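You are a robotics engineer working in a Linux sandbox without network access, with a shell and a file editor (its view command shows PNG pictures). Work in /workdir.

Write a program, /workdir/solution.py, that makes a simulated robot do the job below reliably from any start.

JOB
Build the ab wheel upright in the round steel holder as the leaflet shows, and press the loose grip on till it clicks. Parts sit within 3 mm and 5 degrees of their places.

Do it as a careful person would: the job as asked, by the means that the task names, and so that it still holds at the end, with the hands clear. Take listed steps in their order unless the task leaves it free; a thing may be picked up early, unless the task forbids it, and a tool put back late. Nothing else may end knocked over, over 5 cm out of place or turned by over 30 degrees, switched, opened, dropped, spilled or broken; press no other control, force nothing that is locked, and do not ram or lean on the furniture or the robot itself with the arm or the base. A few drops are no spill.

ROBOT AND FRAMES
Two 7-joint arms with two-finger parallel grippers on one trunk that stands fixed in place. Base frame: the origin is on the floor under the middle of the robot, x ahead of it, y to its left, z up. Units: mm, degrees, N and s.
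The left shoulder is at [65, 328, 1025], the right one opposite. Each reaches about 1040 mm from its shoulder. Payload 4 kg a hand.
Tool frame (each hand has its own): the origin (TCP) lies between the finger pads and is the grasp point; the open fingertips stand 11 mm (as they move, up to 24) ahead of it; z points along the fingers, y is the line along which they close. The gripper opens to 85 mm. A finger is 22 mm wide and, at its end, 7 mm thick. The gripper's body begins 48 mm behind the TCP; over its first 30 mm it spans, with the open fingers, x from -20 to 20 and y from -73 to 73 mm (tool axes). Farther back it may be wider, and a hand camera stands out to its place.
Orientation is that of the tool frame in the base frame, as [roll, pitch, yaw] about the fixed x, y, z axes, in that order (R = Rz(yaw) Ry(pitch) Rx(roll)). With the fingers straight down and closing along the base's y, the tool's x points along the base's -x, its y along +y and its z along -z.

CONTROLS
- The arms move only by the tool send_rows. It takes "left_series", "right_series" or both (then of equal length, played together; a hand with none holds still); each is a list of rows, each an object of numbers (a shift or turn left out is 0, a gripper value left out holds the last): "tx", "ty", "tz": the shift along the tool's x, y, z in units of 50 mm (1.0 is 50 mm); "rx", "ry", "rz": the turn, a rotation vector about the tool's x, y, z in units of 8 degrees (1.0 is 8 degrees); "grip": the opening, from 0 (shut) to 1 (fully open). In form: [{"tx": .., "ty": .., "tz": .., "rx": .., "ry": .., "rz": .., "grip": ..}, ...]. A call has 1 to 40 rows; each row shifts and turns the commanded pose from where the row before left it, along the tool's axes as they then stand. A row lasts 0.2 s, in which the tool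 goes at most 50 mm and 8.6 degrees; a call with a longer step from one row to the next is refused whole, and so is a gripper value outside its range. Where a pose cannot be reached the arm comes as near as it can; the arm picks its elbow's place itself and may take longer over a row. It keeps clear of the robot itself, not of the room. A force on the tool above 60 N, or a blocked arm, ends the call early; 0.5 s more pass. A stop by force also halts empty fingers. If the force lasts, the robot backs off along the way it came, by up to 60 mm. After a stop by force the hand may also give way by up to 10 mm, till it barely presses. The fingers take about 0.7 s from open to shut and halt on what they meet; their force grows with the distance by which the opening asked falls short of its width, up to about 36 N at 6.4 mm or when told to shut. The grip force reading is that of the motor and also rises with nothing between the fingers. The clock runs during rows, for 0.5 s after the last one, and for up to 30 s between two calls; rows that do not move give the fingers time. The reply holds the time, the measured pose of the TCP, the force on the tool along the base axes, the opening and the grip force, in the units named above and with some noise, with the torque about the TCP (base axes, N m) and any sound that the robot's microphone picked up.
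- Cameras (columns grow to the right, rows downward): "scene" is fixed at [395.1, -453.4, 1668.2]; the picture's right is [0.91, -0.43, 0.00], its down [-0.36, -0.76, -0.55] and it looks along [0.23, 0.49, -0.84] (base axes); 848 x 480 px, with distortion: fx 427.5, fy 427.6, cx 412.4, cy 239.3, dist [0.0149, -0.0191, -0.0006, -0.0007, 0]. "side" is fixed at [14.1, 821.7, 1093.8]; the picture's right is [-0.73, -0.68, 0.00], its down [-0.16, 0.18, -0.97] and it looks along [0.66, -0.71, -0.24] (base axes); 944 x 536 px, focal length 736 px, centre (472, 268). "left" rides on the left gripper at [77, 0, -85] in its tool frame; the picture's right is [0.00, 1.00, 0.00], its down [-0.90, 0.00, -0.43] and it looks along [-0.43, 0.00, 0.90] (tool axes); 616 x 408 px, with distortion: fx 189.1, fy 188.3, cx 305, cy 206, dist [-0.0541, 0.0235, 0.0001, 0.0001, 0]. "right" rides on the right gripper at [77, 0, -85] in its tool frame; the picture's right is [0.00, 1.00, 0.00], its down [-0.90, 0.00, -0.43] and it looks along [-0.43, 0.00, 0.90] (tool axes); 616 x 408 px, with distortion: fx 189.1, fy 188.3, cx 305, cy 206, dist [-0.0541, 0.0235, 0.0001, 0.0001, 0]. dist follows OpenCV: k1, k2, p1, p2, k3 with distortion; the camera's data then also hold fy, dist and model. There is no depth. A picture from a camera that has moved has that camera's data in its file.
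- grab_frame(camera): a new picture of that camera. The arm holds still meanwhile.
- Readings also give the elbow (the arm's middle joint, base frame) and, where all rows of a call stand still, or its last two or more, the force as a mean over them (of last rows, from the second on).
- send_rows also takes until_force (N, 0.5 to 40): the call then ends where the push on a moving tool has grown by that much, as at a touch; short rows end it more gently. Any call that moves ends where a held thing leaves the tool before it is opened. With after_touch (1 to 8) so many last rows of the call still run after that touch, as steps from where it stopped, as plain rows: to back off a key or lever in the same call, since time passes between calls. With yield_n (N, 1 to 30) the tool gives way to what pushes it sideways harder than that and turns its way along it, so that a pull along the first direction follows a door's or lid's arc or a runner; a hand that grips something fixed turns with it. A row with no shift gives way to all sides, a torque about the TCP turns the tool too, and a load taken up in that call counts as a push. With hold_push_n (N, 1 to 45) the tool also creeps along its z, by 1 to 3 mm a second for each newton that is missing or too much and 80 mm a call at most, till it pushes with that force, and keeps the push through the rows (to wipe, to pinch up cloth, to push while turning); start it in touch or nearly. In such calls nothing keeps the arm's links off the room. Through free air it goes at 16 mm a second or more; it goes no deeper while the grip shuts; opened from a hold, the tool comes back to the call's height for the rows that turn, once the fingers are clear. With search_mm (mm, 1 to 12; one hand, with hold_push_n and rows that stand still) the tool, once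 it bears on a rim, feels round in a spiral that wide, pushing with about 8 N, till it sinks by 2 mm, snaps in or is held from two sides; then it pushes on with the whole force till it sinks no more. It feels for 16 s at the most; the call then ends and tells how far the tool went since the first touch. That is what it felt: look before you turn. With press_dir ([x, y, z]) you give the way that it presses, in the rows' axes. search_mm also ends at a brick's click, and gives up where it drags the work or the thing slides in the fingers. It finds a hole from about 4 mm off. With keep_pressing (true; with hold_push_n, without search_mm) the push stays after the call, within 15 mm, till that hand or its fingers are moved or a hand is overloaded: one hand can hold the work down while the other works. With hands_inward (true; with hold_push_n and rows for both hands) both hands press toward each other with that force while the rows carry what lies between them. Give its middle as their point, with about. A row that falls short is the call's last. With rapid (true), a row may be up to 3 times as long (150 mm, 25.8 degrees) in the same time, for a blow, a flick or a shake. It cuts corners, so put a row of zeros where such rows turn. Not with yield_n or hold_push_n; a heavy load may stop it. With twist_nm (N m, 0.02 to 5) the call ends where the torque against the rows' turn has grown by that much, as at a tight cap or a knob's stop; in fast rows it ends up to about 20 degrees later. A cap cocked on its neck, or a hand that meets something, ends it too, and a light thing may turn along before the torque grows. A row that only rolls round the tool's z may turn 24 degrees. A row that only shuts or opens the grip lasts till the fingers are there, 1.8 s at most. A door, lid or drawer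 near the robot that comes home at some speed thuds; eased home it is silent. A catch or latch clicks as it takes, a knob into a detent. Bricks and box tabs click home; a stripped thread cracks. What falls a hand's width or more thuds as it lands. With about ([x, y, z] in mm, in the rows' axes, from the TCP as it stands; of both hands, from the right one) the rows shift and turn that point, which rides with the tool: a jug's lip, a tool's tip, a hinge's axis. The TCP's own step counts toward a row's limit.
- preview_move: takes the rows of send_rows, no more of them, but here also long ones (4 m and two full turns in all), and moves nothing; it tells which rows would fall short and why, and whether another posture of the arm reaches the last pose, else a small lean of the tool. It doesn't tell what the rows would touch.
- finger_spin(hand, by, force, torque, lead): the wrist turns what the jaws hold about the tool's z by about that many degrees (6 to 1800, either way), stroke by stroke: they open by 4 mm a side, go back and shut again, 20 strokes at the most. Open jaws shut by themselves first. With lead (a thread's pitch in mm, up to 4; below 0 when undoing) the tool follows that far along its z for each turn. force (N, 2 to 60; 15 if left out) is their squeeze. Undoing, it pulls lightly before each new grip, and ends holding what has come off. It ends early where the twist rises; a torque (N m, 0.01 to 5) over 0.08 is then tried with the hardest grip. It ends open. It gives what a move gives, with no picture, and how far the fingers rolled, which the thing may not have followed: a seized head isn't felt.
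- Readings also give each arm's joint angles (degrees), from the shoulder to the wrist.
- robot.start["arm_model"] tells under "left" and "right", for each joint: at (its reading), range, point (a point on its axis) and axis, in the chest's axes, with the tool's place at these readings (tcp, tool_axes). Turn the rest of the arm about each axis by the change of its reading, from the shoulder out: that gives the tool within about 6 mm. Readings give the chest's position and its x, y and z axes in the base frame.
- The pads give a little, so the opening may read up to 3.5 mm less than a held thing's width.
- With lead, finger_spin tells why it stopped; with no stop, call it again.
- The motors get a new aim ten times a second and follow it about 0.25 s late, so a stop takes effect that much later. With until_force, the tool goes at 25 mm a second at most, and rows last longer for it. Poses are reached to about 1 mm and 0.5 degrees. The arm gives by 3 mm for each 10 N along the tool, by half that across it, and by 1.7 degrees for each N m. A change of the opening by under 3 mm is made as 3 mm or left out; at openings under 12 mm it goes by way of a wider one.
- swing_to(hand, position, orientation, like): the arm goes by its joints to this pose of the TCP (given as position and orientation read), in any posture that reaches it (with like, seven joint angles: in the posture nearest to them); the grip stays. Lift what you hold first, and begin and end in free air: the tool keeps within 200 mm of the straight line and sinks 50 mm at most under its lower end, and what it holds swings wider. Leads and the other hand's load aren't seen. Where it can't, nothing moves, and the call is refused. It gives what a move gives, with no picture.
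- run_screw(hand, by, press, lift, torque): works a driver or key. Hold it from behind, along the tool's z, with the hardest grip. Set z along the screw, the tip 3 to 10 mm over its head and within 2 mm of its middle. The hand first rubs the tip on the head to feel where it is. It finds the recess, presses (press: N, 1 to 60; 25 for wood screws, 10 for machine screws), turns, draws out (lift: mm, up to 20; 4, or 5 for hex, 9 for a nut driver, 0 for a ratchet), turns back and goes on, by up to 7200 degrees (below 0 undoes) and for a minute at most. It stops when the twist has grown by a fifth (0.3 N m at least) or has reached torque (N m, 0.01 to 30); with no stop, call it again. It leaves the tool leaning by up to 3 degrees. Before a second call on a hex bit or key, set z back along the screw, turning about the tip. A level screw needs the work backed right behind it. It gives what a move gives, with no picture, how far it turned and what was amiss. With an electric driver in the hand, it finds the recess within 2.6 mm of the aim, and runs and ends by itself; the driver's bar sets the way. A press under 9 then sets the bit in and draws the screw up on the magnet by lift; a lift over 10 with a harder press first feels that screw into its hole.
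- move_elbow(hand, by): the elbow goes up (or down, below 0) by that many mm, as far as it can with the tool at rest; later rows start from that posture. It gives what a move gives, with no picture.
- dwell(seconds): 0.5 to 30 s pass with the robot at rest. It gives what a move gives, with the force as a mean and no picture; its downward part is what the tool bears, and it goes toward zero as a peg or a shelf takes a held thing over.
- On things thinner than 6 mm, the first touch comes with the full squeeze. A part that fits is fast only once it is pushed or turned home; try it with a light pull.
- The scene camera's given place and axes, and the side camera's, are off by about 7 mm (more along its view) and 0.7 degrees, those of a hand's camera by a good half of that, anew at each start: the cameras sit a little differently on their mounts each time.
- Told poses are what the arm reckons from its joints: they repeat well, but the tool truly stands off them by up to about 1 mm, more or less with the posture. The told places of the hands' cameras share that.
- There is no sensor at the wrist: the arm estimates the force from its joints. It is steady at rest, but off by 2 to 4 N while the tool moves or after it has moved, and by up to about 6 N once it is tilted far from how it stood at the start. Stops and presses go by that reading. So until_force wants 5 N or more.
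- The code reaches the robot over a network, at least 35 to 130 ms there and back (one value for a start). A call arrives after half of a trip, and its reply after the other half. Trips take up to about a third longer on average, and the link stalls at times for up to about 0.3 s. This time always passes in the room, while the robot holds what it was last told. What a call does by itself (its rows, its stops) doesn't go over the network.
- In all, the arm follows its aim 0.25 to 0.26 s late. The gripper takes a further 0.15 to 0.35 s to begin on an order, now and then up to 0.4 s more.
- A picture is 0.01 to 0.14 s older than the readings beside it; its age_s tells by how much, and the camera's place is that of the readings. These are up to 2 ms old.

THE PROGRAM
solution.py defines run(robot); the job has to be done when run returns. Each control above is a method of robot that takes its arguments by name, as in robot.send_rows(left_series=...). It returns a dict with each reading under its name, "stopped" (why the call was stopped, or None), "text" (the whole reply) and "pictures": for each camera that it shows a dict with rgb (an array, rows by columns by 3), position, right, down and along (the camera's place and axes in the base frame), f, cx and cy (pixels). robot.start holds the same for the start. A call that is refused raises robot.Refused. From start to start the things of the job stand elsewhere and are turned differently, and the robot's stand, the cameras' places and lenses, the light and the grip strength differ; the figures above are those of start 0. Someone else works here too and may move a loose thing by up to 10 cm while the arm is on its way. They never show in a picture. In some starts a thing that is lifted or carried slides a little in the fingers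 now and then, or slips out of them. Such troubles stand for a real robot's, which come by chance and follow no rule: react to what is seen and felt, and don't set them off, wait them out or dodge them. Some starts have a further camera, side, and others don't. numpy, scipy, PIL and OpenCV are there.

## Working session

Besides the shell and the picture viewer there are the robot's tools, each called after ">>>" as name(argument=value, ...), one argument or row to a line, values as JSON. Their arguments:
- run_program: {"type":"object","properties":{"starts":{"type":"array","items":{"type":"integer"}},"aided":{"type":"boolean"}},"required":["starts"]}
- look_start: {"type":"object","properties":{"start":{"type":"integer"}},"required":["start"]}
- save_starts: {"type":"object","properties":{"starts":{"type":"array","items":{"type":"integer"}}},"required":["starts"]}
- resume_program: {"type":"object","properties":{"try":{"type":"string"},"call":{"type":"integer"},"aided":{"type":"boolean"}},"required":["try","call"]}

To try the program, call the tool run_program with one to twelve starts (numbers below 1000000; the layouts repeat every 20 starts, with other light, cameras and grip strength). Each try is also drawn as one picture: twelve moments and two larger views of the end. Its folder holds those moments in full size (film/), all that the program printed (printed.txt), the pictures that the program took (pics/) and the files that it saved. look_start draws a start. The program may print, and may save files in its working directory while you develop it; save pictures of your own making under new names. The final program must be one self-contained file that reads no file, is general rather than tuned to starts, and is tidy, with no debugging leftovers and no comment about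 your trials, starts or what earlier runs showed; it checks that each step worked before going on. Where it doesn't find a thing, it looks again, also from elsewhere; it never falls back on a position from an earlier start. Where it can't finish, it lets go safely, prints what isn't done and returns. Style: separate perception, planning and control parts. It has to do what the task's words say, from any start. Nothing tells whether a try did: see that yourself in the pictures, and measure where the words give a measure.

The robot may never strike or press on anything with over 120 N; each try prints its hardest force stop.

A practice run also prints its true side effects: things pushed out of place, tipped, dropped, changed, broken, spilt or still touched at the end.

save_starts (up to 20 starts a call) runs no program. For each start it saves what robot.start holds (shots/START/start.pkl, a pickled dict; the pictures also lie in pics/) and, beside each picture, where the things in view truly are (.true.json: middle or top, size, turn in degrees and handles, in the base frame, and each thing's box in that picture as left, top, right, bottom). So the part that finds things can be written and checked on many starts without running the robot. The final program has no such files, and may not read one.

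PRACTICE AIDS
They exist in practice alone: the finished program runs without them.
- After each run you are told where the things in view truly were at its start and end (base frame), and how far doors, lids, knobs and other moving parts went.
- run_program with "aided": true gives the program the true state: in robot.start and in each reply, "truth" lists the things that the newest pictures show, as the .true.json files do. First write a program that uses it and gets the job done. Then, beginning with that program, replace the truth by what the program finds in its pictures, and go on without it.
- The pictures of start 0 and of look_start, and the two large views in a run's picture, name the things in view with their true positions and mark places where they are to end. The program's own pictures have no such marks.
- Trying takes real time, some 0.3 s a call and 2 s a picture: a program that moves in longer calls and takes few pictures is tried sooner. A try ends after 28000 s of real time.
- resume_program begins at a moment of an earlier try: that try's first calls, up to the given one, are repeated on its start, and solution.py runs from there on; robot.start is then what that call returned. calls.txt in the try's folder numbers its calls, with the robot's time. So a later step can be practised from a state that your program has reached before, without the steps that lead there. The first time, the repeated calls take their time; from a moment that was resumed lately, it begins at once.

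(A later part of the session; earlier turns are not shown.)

```bash
cd /workdir; ls; wc -l src/*.py dev/*.py; cat dev/build.sh; ls runs | tail -30
```

```text
dev
pics
runs
shots
solution.py
src
start0
tools_dump.py
v
   285 src/1_geometry.py
   390 src/2_perception.py
   262 src/3_planning.py
   499 src/4_control.py
    12 dev/a1.py
    13 dev/a2.py
    26 dev/a3.py
    18 dev/cam0.py
     2 dev/cfg.py
    33 dev/e1.py
    21 dev/e2.py
    61 dev/e3.py
    71 dev/e4.py
    29 dev/e5.py
    37 dev/extra.py
    99 dev/hook.py
    35 dev/inject.py
   101 dev/lib0.py
    13 dev/mont.py
    11 dev/show.py
    21 dev/sum.py
    24 dev/t1.py
     9 dev/t2.py
     7 dev/t3.py
    21 dev/t4.py
    70 dev/t5.py
    39 dev/t6.py
    35 dev/t7.py
     7 dev/t8.py
    45 dev/util.py
  2296 total
#!/bin/bash
cd /workdir
cat src/[1-4]_*.py > solution.py
[ "$1" = final ] || cat dev/hook.py $2 >> solution.py
python3 -c "exec(open('solution.py').read())" && wc -l solution.py
011_start34
011_start35
011_start36
011_start37
011_start38
011_start39
011_start40
011_start44
012_start32
012_start39
012_start41
012_start43
012_start45
012_start46
012_start47
012_start48
012_start50
012_start51
012_start52
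012_start59
013_start60
013_start61
013_start62
013_start63
013_start64
013_start65
013_start66
013_start67
013_start68
013_start69
```

```bash
cd /workdir; cat src/1_geometry.py
```

```text
"""Builds the ab wheel in its holder: axle, collar, wheel, spacer, wheel, collar, loose grip.

All places are measured with the two hand cameras, by fitting the outlines of the round parts to
the pictures. One hand works, leaning so that the axle passes beside it and each part can be
lowered right down to its seat; the other hand watches. Units: mm, degrees, N.

The file has four parts: geometry, perception, planning and control.
"""
from contextlib import suppress
from dataclasses import dataclass
from functools import lru_cache
from itertools import islice, product

import cv2
import numpy as np
from scipy.optimize import least_squares
from scipy.spatial.transform import Rotation


# ==================================================================================================
# Geometry
# ==================================================================================================

X, Y, UP = np.eye(3)


def unit(v):
    v = np.asarray(v, float)
    return v / np.maximum(np.linalg.norm(v, axis=-1, keepdims=True), 1e-9)


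def turn(axis, degrees):
    return Rotation.from_rotvec(unit(axis) * np.radians(degrees)).as_matrix()


def angle_between(a, b):
    return float(np.degrees(np.arccos(np.clip(unit(a) @ unit(b), -1, 1))))


def wrapped(degrees, period=360.0):
    return (degrees + period / 2) % period - period / 2


def bearing(v):
    return float(np.degrees(np.arctan2(v[1], v[0])))


def level(heading):
    """The level unit vector that points toward a heading."""
    return turn(UP, heading) @ X


class Frame:
    """A place and a set of axes. `a @ b` takes a frame or points out of the coordinates of a."""

    def __init__(self, p=(0, 0, 0), axes=None):
        self.p = np.array(p, float)
        self.axes = np.eye(3) if axes is None else np.array(axes, float)

    def __matmul__(self, other):
        if isinstance(other, Frame):
            return Frame(self @ other.p, self.axes @ other.axes)
        return np.asarray(other, float) @ self.axes.T + self.p

    @property
    def z(self):
        return self.axes[:, 2]

    def inverse(self):
        return Frame(-self.p @ self.axes, self.axes.T)

    def shifted(self, by):
        return Frame(self.p + by, self.axes)

    def at_height(self, height):
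        return Frame((*self.p[:2], height), self.axes)

    def pointed(self, direction):
        """The same frame, tipped the shortest way till its z has this direction."""
        tip = turn(np.cross(self.z, direction), angle_between(self.z, direction))
        return Frame(self.p, tip @ self.axes)

    def turn_to(self, other):
        """The rotation vector in degrees, in this frame's axes, that leads to the other's axes."""
        return Rotation.from_matrix(self.axes.T @ other.axes).as_rotvec(degrees=True)

    def apart(self, other):
        """The distance and the angle between two frames."""
        return np.linalg.norm(other.p - self.p), np.linalg.norm(self.turn_to(other))

    def toward(self, other, share):
        part = Rotation.from_rotvec(self.turn_to(other) * share, degrees=True).as_matrix()
        return Frame(self.p + (other.p - self.p) * share, self.axes @ part)


def small_motion(values):
    """The frame for three shifts and a rotation vector in degrees."""
    return Frame(values[:3], Rotation.from_rotvec(values[3:6], degrees=True).as_matrix())


@dataclass
class Solid:
    """A box, or a cylinder along z, about the origin of its frame."""
    frame: Frame
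    half: np.ndarray
    round: bool = False

    def placed(self, frame):
        return Solid(frame @ self.frame, self.half, self.round)

    def grown(self, by):
        return Solid(self.frame, self.half + by, self.round)

    def distance(self, points):
        """The distance of each point from the surface, below zero inside."""
        q = np.abs(self.frame.inverse() @ points)
        if self.round:
            q = np.stack([np.hypot(q[:, 0], q[:, 1]) - self.half[0], q[:, 2] - self.half[2]], 1)
        else:
            q = q - self.half

    def hides(self, eye, points):
        """Whether the solid lies between the eye and each of the points."""
        back = self.frame.inverse()
        start = back @ eye
        ray = back @ points - start
        ray[np.abs(ray) < 1e-9] = 1e-9
        a, b = (-self.half - start) / ray, (self.half - start) / ray
        enter, leave = np.minimum(a, b).max(1), np.maximum(a, b).min(1)
        if self.round:
            square = (ray[:, :2] ** 2).sum(1)
            middle = -(ray[:, :2] @ start[:2]) / square
            spread = middle ** 2 - (start[:2] @ start[:2] - self.half[0] ** 2) / square
            spread = np.sqrt(np.maximum(spread, 0))
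            enter, leave = np.maximum(enter, middle - spread), np.minimum(leave, middle + spread)
        return np.maximum(enter, 0) < np.minimum(leave, 1)

    def skin(self, spacing=8.0):
        """Points spread over the surface."""
        lines = [np.linspace(-h, h, int(np.ceil(2 * h / spacing)) + 1) for h in self.half]
        grid = np.stack(np.meshgrid(*lines), -1).reshape(-1, 3)
        grid = grid[(np.abs(grid) > self.half - 1e-6).any(1)]
        if self.round:
            grid[:, :2] = unit(grid[:, :2]) * np.abs(grid[:, :2]).max(1, keepdims=True)
        return self.frame @ grid


def cylinder(radius, low, high):
    return Solid(Frame((0, 0, (low + high) / 2)), np.array([radius, radius, (high - low) / 2]), True)


def box(xs, ys, zs):
    spans = np.array([xs, ys, zs], float)
    return Solid(Frame(spans.mean(1)), np.abs(spans[:, 1] - spans[:, 0]) / 2)


def link(start, end, width, thickness):
    """A bar between two (y, z) points, with its width along x."""
    start, end = np.array([0.0, *start]), np.array([0.0, *end])
    half = np.array([width, thickness, np.linalg.norm(end - start) + thickness]) / 2
    return Solid(Frame((start + end) / 2).pointed(end - start), half)


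# --- the hand, in its tool frame

FULL_OPENING = 85.0
FINGER_WIDTH = 22.0
CAMERA_PLACE = np.array([77.0, 0.0, -85.0])


def fingertip_reach(opening):
    """How far the fingertips stand ahead of the TCP; they swing on 57 mm links."""
    return 24.0 - 57.0 + np.sqrt(57.0 ** 2 - (opening / 2 - 6.0) ** 2)


def hand_solids(opening, with_camera=True):
    tip, pad = fingertip_reach(opening), opening / 2
    solids = [box((-20, 20), (-42, 42), (-100, -47)), cylinder(38, -165, -98),
              cylinder(46, -310, -165), box((-57, -30), (-21, 21), (-122, -82))]
    if with_camera:
        solids += [Solid(Frame((83, 0, -98), turn(Y, -25.5)), np.array([14.0, 21.0, 14.0])),
                   box((38, 75), (-12, 12), (-126, -106)), box((38, 92), (-48, 48), (-185, -132))]
    for s in (-1, 1):
        solids += [box((-11, 11), (s * pad, s * (pad + 7)), (tip - 38, tip)),
                   box((-8, 8), (s * (pad + 7), s * (pad + 13)), (tip - 38, tip - 7)),
                   link((s * 13, -74), (s * (pad + 7), tip - 43), 36, 12),
                   link((s * (pad + 8), tip - 42), (s * (pad + 26), tip - 45), 30, 13),
                   link((s * (61 + 0.08 * opening), -63 - 0.25 * opening),
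                        (s * (pad + 26), tip - 46), 36, 12)]
    return solids


def leaning(heading, lean):
    """Tool axes with the fingers leaning from straight down toward a heading, camera ahead."""
    return turn(UP, heading) @ turn(X, 180) @ turn(Y, lean)


# --- the things of the job; each one's frame lies in the middle of its foot, with z along its axis

# A tint is a mix of the colour channels that is high on a surface and drops at its edges.
RED, YELLOW, BLUE = (1, -1, 0), (0.5, 0.5, -1), (-1, 0, 1)
WHITE, BLACK = (0.33, 0.33, 0.33), (-0.33, -0.33, -0.33)
STEEL = (-1.5, 0, 1.5)


@dataclass(frozen=True)
class Rim:
    """The outer or inner edge of a flat face that looks along +z."""
    radius: float
    height: float
    tint: tuple
    inner: bool = False


@dataclass(frozen=True)
class Outline:
    """The silhouette of a cylinder: its two sides, and those of its ends that are named."""
    radius: float
    low: float
    high: float
    tint: tuple
    ends: tuple = ("low", "high")


@dataclass(eq=False)
class Kind:
    name: str
    height: float
    solids: list
    edges: list
    marks: list            # circles on the surface of a known colour: (radius, height, colour)
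    bright: bool = True    # a camera's blur widens what is bright


HOLDER = Kind("holder", 62, [cylinder(65, 0, 12), cylinder(24, 12, 62)],
              [Outline(65.1, 1, 12, STEEL)], [(60, 12, "grey"), (45, 12, "grey")])
AXLE = Kind("axle", 243, [cylinder(14.2, 0, 95), cylinder(20, 95, 100), cylinder(9.5, 100, 243)],
            [Outline(15.1, 0, 95, BLUE, ()), Outline(13.8, 0.4, 1, BLUE, ("low",)),
             Outline(20.6, 95.4, 100.4, BLACK)],
            [(14.2, 15, "blue"), (14.2, 70, "blue"), (19.6, 97.5, "black")], bright=False)
GRIP = Kind("loose grip", 101, [cylinder(20, 0.8, 5.5), cylinder(14.5, 5.5, 99.5)],
            [Outline(15.2, 6, 100, BLUE, ()), Outline(14.6, 99, 99.7, BLUE, ("high",)),
             Outline(20.7, 0.5, 5.4, BLACK)],
            [(10, 100, "blue"), (14.2, 86, "blue"), (14.2, 30, "blue"), (19.6, 3, "black")],
            bright=False)
COLLAR = Kind("collar", 14, [cylinder(17.5, 0, 14)],
              [Rim(17.2, 13.7, WHITE), Rim(10.2, 13.7, WHITE, True)], [(14, 13.7, "white")])
SPACER = Kind("spacer", 14, [cylinder(23.5, 0, 14)],
              [Rim(23.4, 13.7, YELLOW), Rim(10, 13.7, YELLOW, True)], [(17, 13.7, "yellow")])
WHEEL = Kind("wheel", 26, [cylinder(78, 0, 26)],
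             [Rim(67.2, 25.7, RED), Rim(10, 25.7, RED, True)], [(64.5, 25.7, "red")])

TABLE_HEIGHT = 760.0      # only a first guess: heights are measured
TRAY_FLOOR = 4.0          # above the table
CRADLE_HEIGHT = 25.0      # of a lying axle's middle line, above the tray's floor
HOLDER_FLOOR = 14.0       # the bottom of the holder's bore, above its foot
FLANGE_TOP = 101.0        # where the stack begins, above the axle's foot
SPOKE_ANGLE = 60.0


@dataclass(eq=False)
class Thing:
    kind: Kind
    frame: Frame

    @property
    def solids(self):
        return [solid.placed(self.frame) for solid in self.kind.solids]

    @property
    def middle(self):
        return self.frame @ (UP * self.kind.height / 2)

    @property
    def top(self):
        return self.frame.p[2] + self.kind.height

    def clashes(self, solids):
        """Whether the thing would be where something else already is."""
        return any(solid.distance(self.middle[None])[0] < 13 for solid in solids)


def solids_of(things, but=None):
    return [solid for thing in things if thing is not but for solid in thing.solids]
```

```bash
cd /workdir; cat src/2_perception.py
```

```text
# ==================================================================================================
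# Perception
# ==================================================================================================

@dataclass
class Camera:
    """What is known of a hand's camera."""
    place: np.ndarray = None    # where it is told to be, in the tool frame
    mount: Frame = Frame()      # how it sits off that place
    bloom: float = 0.3          # by how many pixels its blur widens a thing


class View:
    """A picture from a hand's camera, with the place that it was taken from."""

    def __init__(self, picture, camera, tool, in_the_way):
        axes = np.array([picture["right"], picture["down"], picture["along"]], float).T
        self.camera = camera
        self.told = Frame(tool @ camera.place, Rotation.from_matrix(axes).as_matrix())
        self.frame = self.told @ camera.mount
        self.focal = np.array([picture["f"], picture.get("fy", picture["f"])], float)
        self.centre = np.array([picture["cx"], picture["cy"]], float)
        self.distortion = np.array(picture.get("dist", np.zeros(5)), float)
        image = np.asarray(picture["rgb"], np.float32)[..., :3]
        self.image = image * np.float32(180.0 / max(np.percentile(image.mean(2), 90), 20.0))
        self.in_the_way = list(in_the_way)

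    def project(self, points, frame=None):
        q = (frame or self.frame).inverse() @ points
        depth = np.maximum(q[..., 2], 1e-3)
        x, y = np.clip(q[..., 0] / depth, -4, 4), np.clip(q[..., 1] / depth, -4, 4)
        k1, k2, p1, p2, k3 = self.distortion
        r2 = x * x + y * y
        gain = 1 + r2 * (k1 + r2 * (k2 + r2 * k3))
        bent = np.stack([x * gain + 2 * p1 * x * y + p2 * (r2 + 2 * x * x),
                         y * gain + 2 * p2 * x * y + p1 * (r2 + 2 * y * y)], -1)
        return bent * self.focal + self.centre

    def point_at(self, pixel, height):
        """The point at this height that a pixel shows."""
        bent = (np.asarray(pixel, float) - self.centre) / self.focal
        straight = cv2.undistortPoints(bent.reshape(1, 1, 2), np.eye(3), self.distortion).ravel()
        ray = self.frame.axes @ np.append(straight, 1.0)
        return self.frame.p + ray * (height - self.frame.p[2]) / min(ray[2], -1e-3)

    def colours(self, pixels):
        """The colours at a two-dimensional array of pixels."""
        return cv2.remap(self.image, pixels.astype(np.float32), None, cv2.INTER_LINEAR)

    def shows(self, points, solids=()):
        """Which points are in the picture and hidden neither by a hand nor by these solids."""
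        pixels = self.project(points)
        seen = ((pixels > 3) & (pixels < np.array(self.image.shape[1::-1]) - 4)).all(1)
        for solid in [*self.in_the_way, *(solid.grown(-0.6) for solid in solids)]:
            seen[seen] = ~solid.hides(self.frame.p, points[seen])
        return seen


def has_colour(rgb, name):
    r, g, b = np.moveaxis(rgb / (rgb.max(-1, keepdims=True) + 15), -1, 0)
    if name == "red":
        return (r - np.maximum(g, b) > 0.3) & (np.abs(g - b) < 0.25)
    if name == "yellow":
        return (g - b > 0.33) & (r - g < 0.4) & (r > 0.9 * g)
    if name == "blue":
        return (b - r > 0.33) & (b - g > 0.15)
    if name == "black":
        return rgb.mean(-1) < 100
    return (np.abs(r - b) < 0.28) & (rgb.mean(-1) > (110 if name == "white" else 35))


# --- fitting a thing's edges to pictures

def circle(radius, height, count):
    """Points on a circle about z, and the outward direction at each."""
    angles = (np.arange(count) + 0.5) * 2 * np.pi / count
    outward = np.stack([np.cos(angles), np.sin(angles), np.zeros(count)], 1)
    return outward * radius + UP * height, outward


def edge_samples(edge, eye):
    """Points on an edge as the eye sees it, each with its tangent and the way off the thing."""
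    count = int(np.clip(2.5 * edge.radius, 28, 96))
    if isinstance(edge, Rim):
        points, outward = circle(edge.radius, edge.height, count)
        if eye[2] > edge.height:
            yield points, np.cross(UP, outward), -outward if edge.inner else outward
        return
    for end in edge.ends:
        height, way = (edge.low, -1) if end == "low" else (edge.high, 1)
        points, outward = circle(edge.radius, height, count)
        wall_seen = ((eye - points) * outward).sum(1) > 0
        on = wall_seen != ((eye[2] - height) * way > 0)
        yield points[on], np.cross(UP, outward[on]), outward[on] + way * UP
    distance = np.hypot(eye[0], eye[1])
    heights = np.arange(edge.low + 6, edge.high - 5.9, 3.5)
    if distance > edge.radius * 1.05 and len(heights) > 1:
        for side in (-1, 1):
            outward = level(bearing(eye) + side * np.degrees(np.arccos(edge.radius / distance)))
            points = outward * edge.radius + heights[:, None] * UP
            yield points, np.tile(UP, (len(points), 1)), np.tile(outward, (len(points), 1))


@dataclass
class Matches:
    """Points on a thing's edges, and where one picture shows each along the edge's normal."""
    view: View
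    local: np.ndarray
    normals: np.ndarray
    pixels: np.ndarray
    contrast: np.ndarray

    @property
    def trust(self):
        return np.minimum(self.contrast / 25, 1) * 250 / max(len(self.local), 60)

    def misses(self, frame, camera=None):
        return ((self.view.project(frame @ self.local, camera) - self.pixels) * self.normals).sum(1)


def match_edges(view, thing, reach, others=()):
    """Seeks each edge within `reach` pixels of where it should be; None if too few are in view."""
    frame = thing.frame
    eye = frame.inverse() @ view.frame.p
    groups = [(*group, np.tile(edge.tint, (len(group[0]), 1)))
              for edge in thing.kind.edges for group in edge_samples(edge, eye)]
    if not groups:
        return None
    local, tangents, ways, tints = (np.concatenate(column) for column in zip(*groups))
    seen = view.shows(frame @ local, [*thing.solids, *others])
    if seen.sum() < 12:
        return None
    local, tangents, ways, tints = local[seen], tangents[seen], ways[seen], tints[seen]

    pixels = view.project(frame @ local)
    along = unit(view.project(frame @ (local + 0.1 * tangents)) - pixels)
    normals = along[:, ::-1] * (1, -1)
    off = view.project(frame @ (local + 0.1 * ways)) - pixels
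    normals *= np.where((off * normals).sum(1) < 0, -1, 1)[:, None]

    steps = np.arange(-reach - 1.5, reach + 1.6, 0.5)
    lines = pixels[:, None] + steps[:, None] * normals[:, None]
    colours = sum(view.colours(lines + k * along[:, None]) for k in (-0.8, 0, 0.8)) / 3
    levels = np.einsum("nsc,nc->ns", colours, tints)
    drop = levels[:, :-4] - levels[:, 4:]
    before, here, after, steps = drop[:, :-2], drop[:, 1:-1], drop[:, 2:], steps[3:-3]
    peaks = np.where((here >= before) & (here > after), np.maximum(here, 0), 0)
    best = np.arange(len(local)), (peaks * np.exp(-0.5 * (steps / reach) ** 2)).argmax(1)
    bend = np.minimum(before[best] - 2 * here[best] + after[best], -1e-6)
    offsets = steps[best[1]] + np.clip(0.25 * (before[best] - after[best]) / bend, -0.25, 0.25)
    found = pixels + (offsets - view.camera.bloom * thing.kind.bright)[:, None] * normals
    return Matches(view, local, normals, found, peaks[best])


def colour_share(view, thing, others=()):
    """How much of the thing's least convincing mark has its colour in the picture."""
    shares = [1.0]
    for radius, height, colour in thing.kind.marks:
        points = thing.frame @ circle(radius, height, 32)[0]
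        points = points[view.shows(points, [*thing.solids, *others])]
        if len(points) >= 8:
            shares.append(has_colour(view.colours(view.project(points)[None]), colour).mean())
    return min(shares)


@dataclass(eq=False)
class Sighting(Thing):
    support: float = 0.0    # the share of the expected edge that the pictures show
    in_view: bool = True


def fit_pose(guess, views, spread, others=(), axes=None, reach=6.0, slack=0.4):
    """Moves a thing from a guess till its edges lie on those in the pictures.

    spread: how far it may be from the guess, as shifts along and turns about `axes`.
    slack: how far each camera but the first may be from where it is thought to be.
    The thing may look a little fatter or thinner than it is; that is fitted too, as the last value.
    """
    pivot = Frame(guess.middle, axes)
    attached = pivot.inverse() @ guess.frame
    spread = np.concatenate([spread, np.full(3 * len(views) - 3, slack), [0.15]])

    def placings(values):
        frame = pivot @ small_motion(values) @ attached
        shifts = np.concatenate([np.zeros(3), values[6:-1]]).reshape(-1, 3)
        return [Thing(guess.kind, frame.shifted(shift)) for shift in shifts]

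    def misses(values):
        pairs = zip(matched, placings(values))
        return np.concatenate([m.misses(thing.frame) for m, thing in pairs if m]) + values[-1]

    values = np.zeros(len(spread))
    for width in (reach, reach, (reach + 2) / 2, 2.0, 2.0):
        matched = [match_edges(v, t, width, others) for v, t in zip(views, placings(values))]
        if not any(matched):
            return Sighting(guess.kind, guess.frame, in_view=False)
        trust, miss = np.concatenate([m.trust for m in matched if m]), misses(values)
        slopes = np.stack([misses(values + 0.01 * step) - miss
                           for step in np.eye(len(values))], 1) / 0.01
        change = np.zeros(len(values))
        for scale in np.geomspace(width, max(width / 6, 0.4), 5):
            weights = trust / (1 + ((miss + slopes @ change) / scale) ** 2) ** 2
            change = -np.linalg.solve((slopes.T * weights) @ slopes + np.diag(spread ** -2.0),
                                      slopes.T @ (weights * miss) + values / spread ** 2)
        values = values + change
    contrast = np.concatenate([m.contrast for m in matched if m])
    support = np.mean((np.abs(misses(values)) < 0.9) & (contrast > 8))
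    colour = max(colour_share(m.view, t, others) for m, t in zip(matched, placings(values)) if m)
    return Sighting(guess.kind, placings(values)[0].frame, float(support * min(colour / 0.6, 1)))


def clearest(sightings):
    return max(sightings, key=lambda sighting: sighting.support)


# --- things that lie about

LEVEL = (15, 15, 1.0, 0.3, 0.3, 5)    # spreads for a thing that rests level, and for one that leans
ASKEW = (15, 15, 8, 8, 8, 5)
CLEAR = 0.7                           # the support from which a sighting is believed


def fit_resting(guess, view, others=(), reach=5.0):
    flat = fit_pose(guess, [view], LEVEL, others, reach=reach)
    if flat.support > 0.85 or flat.support < 0.15:
        return flat
    askew = fit_pose(guess, [view], ASKEW, others, reach=reach)
    return askew if askew.support > flat.support + 0.15 else flat


def turned_to_spokes(view, wheel):
    """A wheel's frame, turned about its axis till x runs along a spoke."""
    rings = [circle(radius, WHEEL.height - 1, 180) for radius in range(28, 58, 4)]
    points, outward = (np.concatenate(column) for column in zip(*rings))
    points = wheel.frame @ points
    red = has_colour(view.colours(view.project(points)[None])[0], "red") & view.shows(points)
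    brightness = view.colours(view.project(points)[None])[0] @ RED * red
    weights = np.maximum(brightness - np.percentile(brightness, 65), 0)
    phases = np.arctan2(outward[:, 1], outward[:, 0]) * 360 / SPOKE_ANGLE
    offset = np.angle((weights * np.exp(1j * phases)).sum(), deg=True) * SPOKE_ANGLE / 360
    return wheel.frame @ Frame(axes=turn(UP, offset))


def flat_guesses(view, kind, floor, count=6):
    """Places where the picture, laid flat at the height of the thing's face, shows its rims."""
    rims = [e if isinstance(e, Rim) else Rim(e.radius, e.high, e.tint) for e in kind.edges]
    cell, half = 2.0, 260
    steps = np.arange(-half, half + 1) * cell
    ground = np.stack(np.meshgrid(steps, steps, [0.0], indexing="ij"), -1)[:, :, 0]
    ground = ground + (*view.frame.p[:2], floor + rims[0].height)
    flat = cv2.GaussianBlur(view.colours(view.project(ground)), (0, 0), 0.8)
    score = np.zeros(flat.shape[:2], np.float32)
    for rim in rims:
        slope_x, slope_y = np.gradient(flat @ np.float32(rim.tint))
        for point, outward in zip(*circle(rim.radius / cell, 0, 24)):
            drop = (slope_x * outward[0] + slope_y * outward[1]) * (1 if rim.inner else -1)
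            vote = np.tanh(drop / 6).astype(np.float32) * rim.radius
            shift = np.float32([[1, 0, -point[1]], [0, 1, -point[0]]])
            score += cv2.warpAffine(vote, shift, score.shape)
    peaks = np.argwhere((score == cv2.dilate(score, np.ones((11, 11)))) & (score > 0))
    peaks = peaks[np.argsort(-score[peaks[:, 0], peaks[:, 1]])[:count]]
    return [Frame((*ground[i, j, :2], floor)) for i, j in peaks]


def foam_guesses(view, kind, floor):
    """Standing and lying poses in which the thing's foam covers a blue patch of the picture."""
    foam, _, flange = kind.edges
    middle = (foam.low + foam.high) / 2
    corners = np.concatenate([circle(foam.radius, h, 16)[0] for h in (foam.low, foam.high)])
    flange_points = circle(flange.radius - 2, (flange.low + flange.high) / 2, 12)[0]
    blue = has_colour(view.image, "blue").astype(np.uint8)
    count, labels, stats, centres = cv2.connectedComponentsWithStats(blue)
    poses = [(UP, middle)] + [(level(heading), CRADLE_HEIGHT) for heading in range(0, 360, 6)]
    found = []
    for label in np.flatnonzero(stats[1:, cv2.CC_STAT_AREA] > 100) + 1:
        patch, rated = labels == label, []
        for axis, height in poses:
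            foot = view.point_at(centres[label], floor + height) - middle * axis
            frame = Frame(foot).pointed(axis)
            cover = np.zeros(blue.shape, np.uint8)
            pixels = np.clip(view.project(frame @ corners), -2000, 2000)
            cv2.fillConvexPoly(cover, cv2.convexHull(np.round(pixels).astype(np.int32)), 1)
            shared = np.count_nonzero(cover[patch])
            overlap = shared / (np.count_nonzero(cover) + stats[label, cv2.CC_STAT_AREA] - shared)
            dark = has_colour(view.colours(view.project(frame @ flange_points)[None]), "black")
            rated.append((overlap + 0.3 * dark.mean(), overlap, frame))
        best = [rated[0]] + sorted(rated[1:], key=lambda r: -r[0])[:3]
        found += [frame for _, overlap, frame in best if overlap > 0.4]
    return found


def detect(kind, views, floor, others=()):
    """The things of a kind that the pictures show at rest, the best attested first."""
    guesses = foam_guesses if kind in (AXLE, GRIP) else flat_guesses
    rated = []
    for view in views:
        for frame in guesses(view, kind, floor):
            seen = fit_resting(Thing(kind, frame), view, others, reach=4.0)
            if seen.support < CLEAR or seen.clashes(others):
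                continue
            checks = [fit_pose(seen, [v], LEVEL, others) for v in views if v is not view]
            nearness = 1 - np.linalg.norm(view.frame.p - seen.middle) / 2000
            rating = seen.support * nearness + sum(c.support - 0.5 for c in checks if c.in_view) / 4
            rated.append((rating, seen))
    found = []
    for rating, seen in sorted(rated, key=lambda r: -r[0]):
        if rating > 0.55 and not seen.clashes(solids_of(found)):
            found.append(seen)
    return found


def find_again(thing, view, floor, others=(), within=160.0):
    """The thing as a new picture shows it, at its old place or near it; None if it doesn't."""
    seen = fit_resting(thing, view, others)
    if seen.support > 0.85:
        return seen
    near = [s for s in detect(thing.kind, [view], floor, others)
            if np.linalg.norm(s.middle - thing.middle) < within]
    seen = clearest([seen, *near])
    return seen if seen.support > CLEAR else None


# --- what is on the axle, what the hand holds, and where its camera sits

def fit_seated(part, views, others):
    """The part on its seat, or None. The loose grip may also stand higher, not yet pressed home."""
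    rises = (0, 4, 8, 14, 20, 28, 36) if part.kind is GRIP else (0,)
    seen = clearest(fit_pose(Thing(part.kind, part.frame.shifted(UP * rise)), views,
                             (0.7, 0.7, 1, 0.3, 0.3, 0.1), others, reach=2.0) for rise in rises)
    return seen if seen.support > 0.35 else None


def fit_held(guess, views, tool_axes, others):
    """A part in the fingers: it can slide between the pads and swing about the line through them."""
    spread = (6, 1.5, 6, 1, 3 if guess.kind in (COLLAR, SPACER) else 6, 1)
    seen = fit_pose(guess, views, spread, others, tool_axes)
    if seen.support > 0.8:
        return seen
    pivot = Frame(guess.middle, tool_axes)
    starts = [Thing(guess.kind, pivot.shifted(-UP * sink) @ Frame(axes=turn(Y, swing))
                    @ pivot.inverse() @ guess.frame)
              for sink, swing in product((0, 8, 16), (0, -8, 8, -18, 18))]
    better = clearest(fit_pose(start, views, spread, others, tool_axes) for start in starts)
    return better if better.support > seen.support + 0.05 else seen


def calibrate(cameras, views, landmarks, table):
    """Finds how the cameras sit, from their looks at things that lie flat; gives the table's height.

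    Each look may be off a little by itself, as an arm knows its pose only so well.
    """
    spreads = [np.tile([5, 5, 5, 0.4, 0.4, 0.4, 0.15], (len(cameras), 1)), np.full((1, 1), 20),
               np.full((len(landmarks), 2), 50),
               np.tile([0.45, 0.45, 0.45, 0.05, 0.05, 0.05], (len(views), 1))]
    spread = np.concatenate([part.ravel() for part in spreads])
    owners = [[camera is view.camera for camera in cameras].index(True) for view in views]

    def unpack(values):
        parts = np.split(values, np.cumsum([part.size for part in spreads])[:-1])
        mounts, rise, shifts, wobbles = (p.reshape(s.shape) for p, s in zip(parts, spreads))
        places = [Frame(t.frame.p + (*shift, rise.item())) for t, shift in zip(landmarks, shifts)]
        eyes = [view.told @ small_motion(mounts[owner]) @ small_motion(wobble)
                for view, owner, wobble in zip(views, owners, wobbles)]
        return mounts, rise.item(), places, eyes

    def misses(values):
        mounts, _, places, eyes = unpack(values)
        edges = [np.sqrt(m.trust) * (m.misses(places[j], eyes[i]) + mounts[owners[i], 6])
                 for i, j, m in matched]
        return np.concatenate([*edges, values / spread])

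    values = np.zeros(len(spread))
    for reach in (10.0, 4.0):
        matched, (_, _, places, eyes) = [], unpack(values)
        for (i, view), (j, thing) in product(enumerate(views), enumerate(landmarks)):
            view.frame, others = eyes[i], solids_of(landmarks, but=thing)
            guess = Thing(thing.kind, places[j])
            seen = fit_pose(guess, [view], (10, 10, 4, 0.01, 0.01, 0.01), others, reach=reach)
            m = match_edges(view, seen, 1.5, others) if seen.support > 0.85 else None
            if m:
                m.contrast *= np.abs(m.misses(seen.frame)) < 1.0
                matched.append((i, j, m))
        values = least_squares(misses, values, x_scale=spread, loss="soft_l1", f_scale=2,
                               max_nfev=12).x
    mounts, rise, _, _ = unpack(values)
    for camera, mount in zip(cameras, mounts):
        camera.mount, camera.bloom = small_motion(mount), camera.bloom + mount[6]
    return table + rise
```

```bash
cd /workdir; cat src/3_planning.py
```

```text
# ==================================================================================================
# Planning
# ==================================================================================================

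ORDER = (AXLE, COLLAR, WHEEL, SPACER, WHEEL, COLLAR, GRIP)    # the leaflet's steps, from below

SHOULDER = np.array([65.0, 328.0, 1025.0])    # the left one; a side is 1 for left, -1 for right
WRIST = np.array([0.0, 0.0, -310.0])          # in the tool frame
EASY_HEADING = -65.0    # for the left hand: pointing inward, which keeps the wrist off the trunk
HOVER = 115.0           # the fingertips' height above the table while a part is sighted
HEADROOM = 40.0         # for a part that arrives over the stack, and may have slid in the fingers
GAP = 6.0               # for a part that has been measured there


class Scene:
    """What is known of the table: the holder with what is on it, and the parts that lie about."""

    def __init__(self):
        self.table = TABLE_HEIGHT
        self.stack = []
        self.loose = []

    @property
    def things(self):
        return self.stack + self.loose

    @property
    def to_do(self):
        return ORDER[max(len(self.stack) - 1, 0):]

    @property
    def landmark(self):
        """The thing in the stack that shows best where the axle stands."""
        return [thing for thing in self.stack if thing.kind in (HOLDER, WHEEL)][-1]

    @property
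    def top(self):
        return max(thing.top for thing in self.stack)

    @property
    def seat(self):
        """The height at which the next part's foot comes to rest."""
        heights = [FLANGE_TOP if t.kind is AXLE else t.kind.height for t in self.stack[1:]]
        return self.table + HOLDER_FLOOR + sum(heights)

    def floor(self, kind):
        return self.table + (0 if kind is HOLDER else TRAY_FLOOR)

    def on_axis(self, height):
        return Frame((*self.stack[0].frame.p[:2], height))

    def near_axis(self, thing):
        return np.linalg.norm((thing.middle - self.stack[0].middle)[:2]) < 20

    def shift_stack(self, by):
        for thing in self.stack:
            thing.frame = thing.frame.shifted(by)

    def obstacles(self, but=None):
        return solids_of(self.things, but) + [box((0, 1500), (-1500, 1500), (0, self.table))]

    @property
    def backdrop(self):
        """The space behind the holder, where the leaflet leans on its stand: best kept out of."""
        slab = box((0, 200), (-330, 190), (0, 300)).placed(Frame((130, 0, 0), turn(Y, 27)))
        return [slab.placed(self.on_axis(self.table))] if self.stack else []


@dataclass(frozen=True)
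class Hold:
    """How a kind of part is taken, with the hand coming from its -x side."""
    width: float         # what the pads close on
    opening: float       # with which the fingers come and go
    lean: float          # from the part's axis, so that the hand passes beside the axle
    on_part: tuple       # this point of the part ...
    on_tool: tuple       # ... lies at this point of the tool

    @property
    def tool(self):
        return Frame(self.on_part, leaning(0, self.lean)) @ Frame(self.on_tool).inverse()


def low_corner(width):
    """The middle between the corners of the pads that are lowest when the hand leans."""
    return -FINGER_WIDTH / 2, 0, fingertip_reach(width)


HOLDS = {
    AXLE: Hold(19, 40, 70, (0, 0, 121.5), (0, 0, 12)),       # by the rod, at its balance
    COLLAR: Hold(36, 48, 50, (0, 0, 3.2), low_corner(36)),
    SPACER: Hold(48, 60, 50, (0, 0, 3.2), low_corner(48)),
    WHEEL: Hold(10, 20, 30, (-42.5, 0, 8), low_corner(10)),  # by a spoke
    GRIP: Hold(31, 52, 50, (0, 0, 58), (0, 0, 12)),
}
LYING_GRIP = Hold(31, 52, 72, (0, 0, 50), (0, 0, 13))


def hold_for(thing):
    lying = abs(thing.frame.z[2]) < 0.5
    return LYING_GRIP if thing.kind is GRIP and lying else HOLDS[thing.kind]


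@lru_cache(maxsize=None)
def hand_skin(opening):
    return np.concatenate([solid.skin() for solid in hand_solids(opening)])


def body_of(opening, held=None):
    """Points all over a hand and what it holds, in the tool frame."""
    carried = [solid.skin() for solid in held.solids] if held else []
    return np.concatenate([hand_skin(round(opening)), *carried])


def clearances(body, pose, obstacles):
    """How far a body is from each obstacle."""
    points = pose @ body
    return np.array([solid.distance(points).min() if solid.distance(pose.p[None])[0] < 360 else 100
                     for solid in obstacles])


def clearance(body, pose, obstacles):
    return clearances(body, pose, obstacles).min(initial=100)


def awkwardness(side, pose, heading):
    """A cost for a tool pose: the arm folded or stretched too far, the hand turned from its ease."""
    span = np.linalg.norm(pose @ WRIST - SHOULDER * (1, side, 1))
    return max(0.0, 360 - span, span - 640) + 0.5 * abs(wrapped(heading - side * EASY_HEADING))


def heading_of(pose):
    """The heading of a tool pose, by the line along which its fingers close."""
    return bearing(np.cross(UP, pose.axes[:, 1]))


def steps_between(start, goal, step, degrees):
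    distance, angle = start.apart(goal)
    count = max(int(np.ceil(max(distance / step, angle / degrees))), 1)
    return [start.toward(goal, (k + 1) / count) for k in range(count)]


def steps_along(start, way, step, degrees):
    legs = zip([start, *way], way)
    return [pose for a, b in legs for pose in steps_between(a, b, step, degrees)]


def routes(start, goal, body, obstacles):
    """Free ways from one tool pose to another: straight, then ever higher over what is between."""
    at_ends = np.minimum(clearances(body, start, obstacles), clearances(body, goal, obstacles))
    margins = np.minimum(at_ends, 32) - 2
    higher = max(start.p[2], goal.p[2])
    ways = [[goal]] + [[start.at_height(higher + extra), goal.at_height(higher + extra), goal]
                       for extra in (0, 50, 100, 170, 250)]
    for way in ways:
        poses = steps_along(start, way, 15, 6)
        if all((clearances(body, pose, obstacles) > margins).all() for pose in poses):
            yield way


def grasps(scene, part, side, obstacles, avoid=()):
    """Tool poses that take a part, each after the pose from which it is sighted; easiest first."""
    hold = hold_for(part)
    down = -UP @ part.frame.axes
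    if part.kind is WHEEL:
        turns = np.arange(0, 360, SPOKE_ANGLE)
    elif abs(down[2]) < 0.5:
        turns = bearing(down) + np.array([0, -20, 20])
    else:
        turns = np.arange(0, 360, 10)
    poses = [part.frame @ Frame(axes=turn(UP, angle)) @ hold.tool for angle in turns]
    body = body_of(hold.opening)
    poses.sort(key=lambda pose: awkwardness(side, pose, heading_of(pose))
               + 200 * abs(pose.axes[2, 1]) - 2 * min(clearance(body, pose, scene.backdrop), 0)
               + sum(150 for heading in avoid if abs(wrapped(heading_of(pose) - heading)) < 25))
    part_top = max(solid.skin()[:, 2].max() for solid in part.solids)
    for grasp in poses:
        lowest = (grasp @ body)[:, 2].min()
        hover = grasp.shifted(UP * (max(scene.table + HOVER, part_top + 25) - lowest))
        if all(clearance(body, pose, obstacles) > 3 for pose in steps_between(hover, grasp, 15, 6)):
            yield hover, grasp


def over_axis(scene, held, heading):
    """The tool pose that holds a part upright just over the top of the stack."""
    return scene.on_axis(scene.top + GAP) @ Frame(axes=turn(UP, heading)) @ held.frame.inverse()


def placings(scene, held, side):
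    """Tool poses over the axis, each with the pose on the seat below it; easiest first.

    A second wheel has its spokes over those of the first.
    """
    headings = np.arange(-180, 180, 5)
    if held.kind is WHEEL and scene.landmark.kind is WHEEL:
        headings = bearing(scene.landmark.frame.axes[:, 0]) + np.arange(0, 360, SPOKE_ANGLE)
    overs = [over_axis(scene, held, heading) for heading in headings]
    pairs = [(over.shifted(UP * (HEADROOM - GAP)), over.shifted(UP * (scene.seat - scene.top - GAP)))
             for over in overs]
    return sorted(pairs, key=lambda p: max(awkwardness(side, pose, heading_of(pose)) for pose in p))


def threading_offsets():
    """Where a part is tried, from the axis: on it, once more on it, then in two rings round it."""
    rings = [2.5 * level(h) for h in (0, 180, 90, 270)] + [4.5 * level(h) for h in (45, 225, 135, 315)]
    return [np.zeros(3)] * 2 + rings


def free_drop(body, pose, drop, obstacles):
    """How much of a drop the hand can make without touching anything."""
    for depth in np.arange(1.0, drop + 1):
        if clearance(body, pose.shifted(-UP * depth), obstacles) < 1.5:
            return depth - 1
    return drop


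def camera_pose(camera, heading, lean):
    """The tool pose that puts its camera at a place."""
    return Frame(camera, leaning(heading, lean)) @ Frame(CAMERA_PLACE).inverse()


def viewpoints(target, side, away, above, lean):
    """Tool poses whose camera faces a point from so far away and above; easiest first."""
    poses = [(camera_pose(target - away * level(heading) + UP * (above + extra), heading, lean),
              heading, extra)
             for heading in range(-130, 131, 10) for extra in (0, 40, 80)]
    poses.sort(key=lambda p: awkwardness(side, p[0], p[1]) + p[2])
    return [pose for pose, _, _ in poses]


def watching_poses(scene, side):
    """For the idle hand: it sees the top of the stack and what comes over it from the side."""
    height = max(scene.top + 130, scene.table + 255) if len(scene.stack) < 2 else scene.table + 390
    return viewpoints(scene.on_axis(height).p, side, 235, 0, 65)


def inspection_poses(scene, side):
    """For the working hand: it looks down on the stack, held much as it is when it brings a part."""
    return viewpoints(scene.on_axis(scene.top).p, side, 115, 165, 45)


def calibration_poses(target, side):
    """Looks at one place in well-spread turns of the hand; for each, some poses to choose from."""
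    for heading, lean in ((-45, 10), (-60, 60), (-120, 50), (-110, 15)):
        poses = []
        for distance, swerve in product((240, 300, 360), (0, -20, 20, -40)):
            facing = side * (heading + swerve)
            camera = target - distance * leaning(facing, lean - 17)[:, 2]
            poses.append(camera_pose(camera, facing, lean))
        yield sorted(poses, key=lambda pose: awkwardness(side, pose, side * EASY_HEADING) // 30)


def survey_poses(scene, side):
    """Looks straight down on one side of the table; the later ones are for what the first miss."""
    places = ((440, 290, 450), (590, 240, 430), (470, 520, 430), (360, 200, 470))
    return [camera_pose((x, side * y, scene.table + z), 0, 25) for x, y, z in places]


def easy_posture(side, pose):
    """Joint angles near those of an arm that reaches a pose with its elbow up."""
    return [-side * bearing(pose.p - SHOULDER * (1, side, 1)), 10.0, 0.0, 100.0, 0.0, 55.0, 0.0]
```

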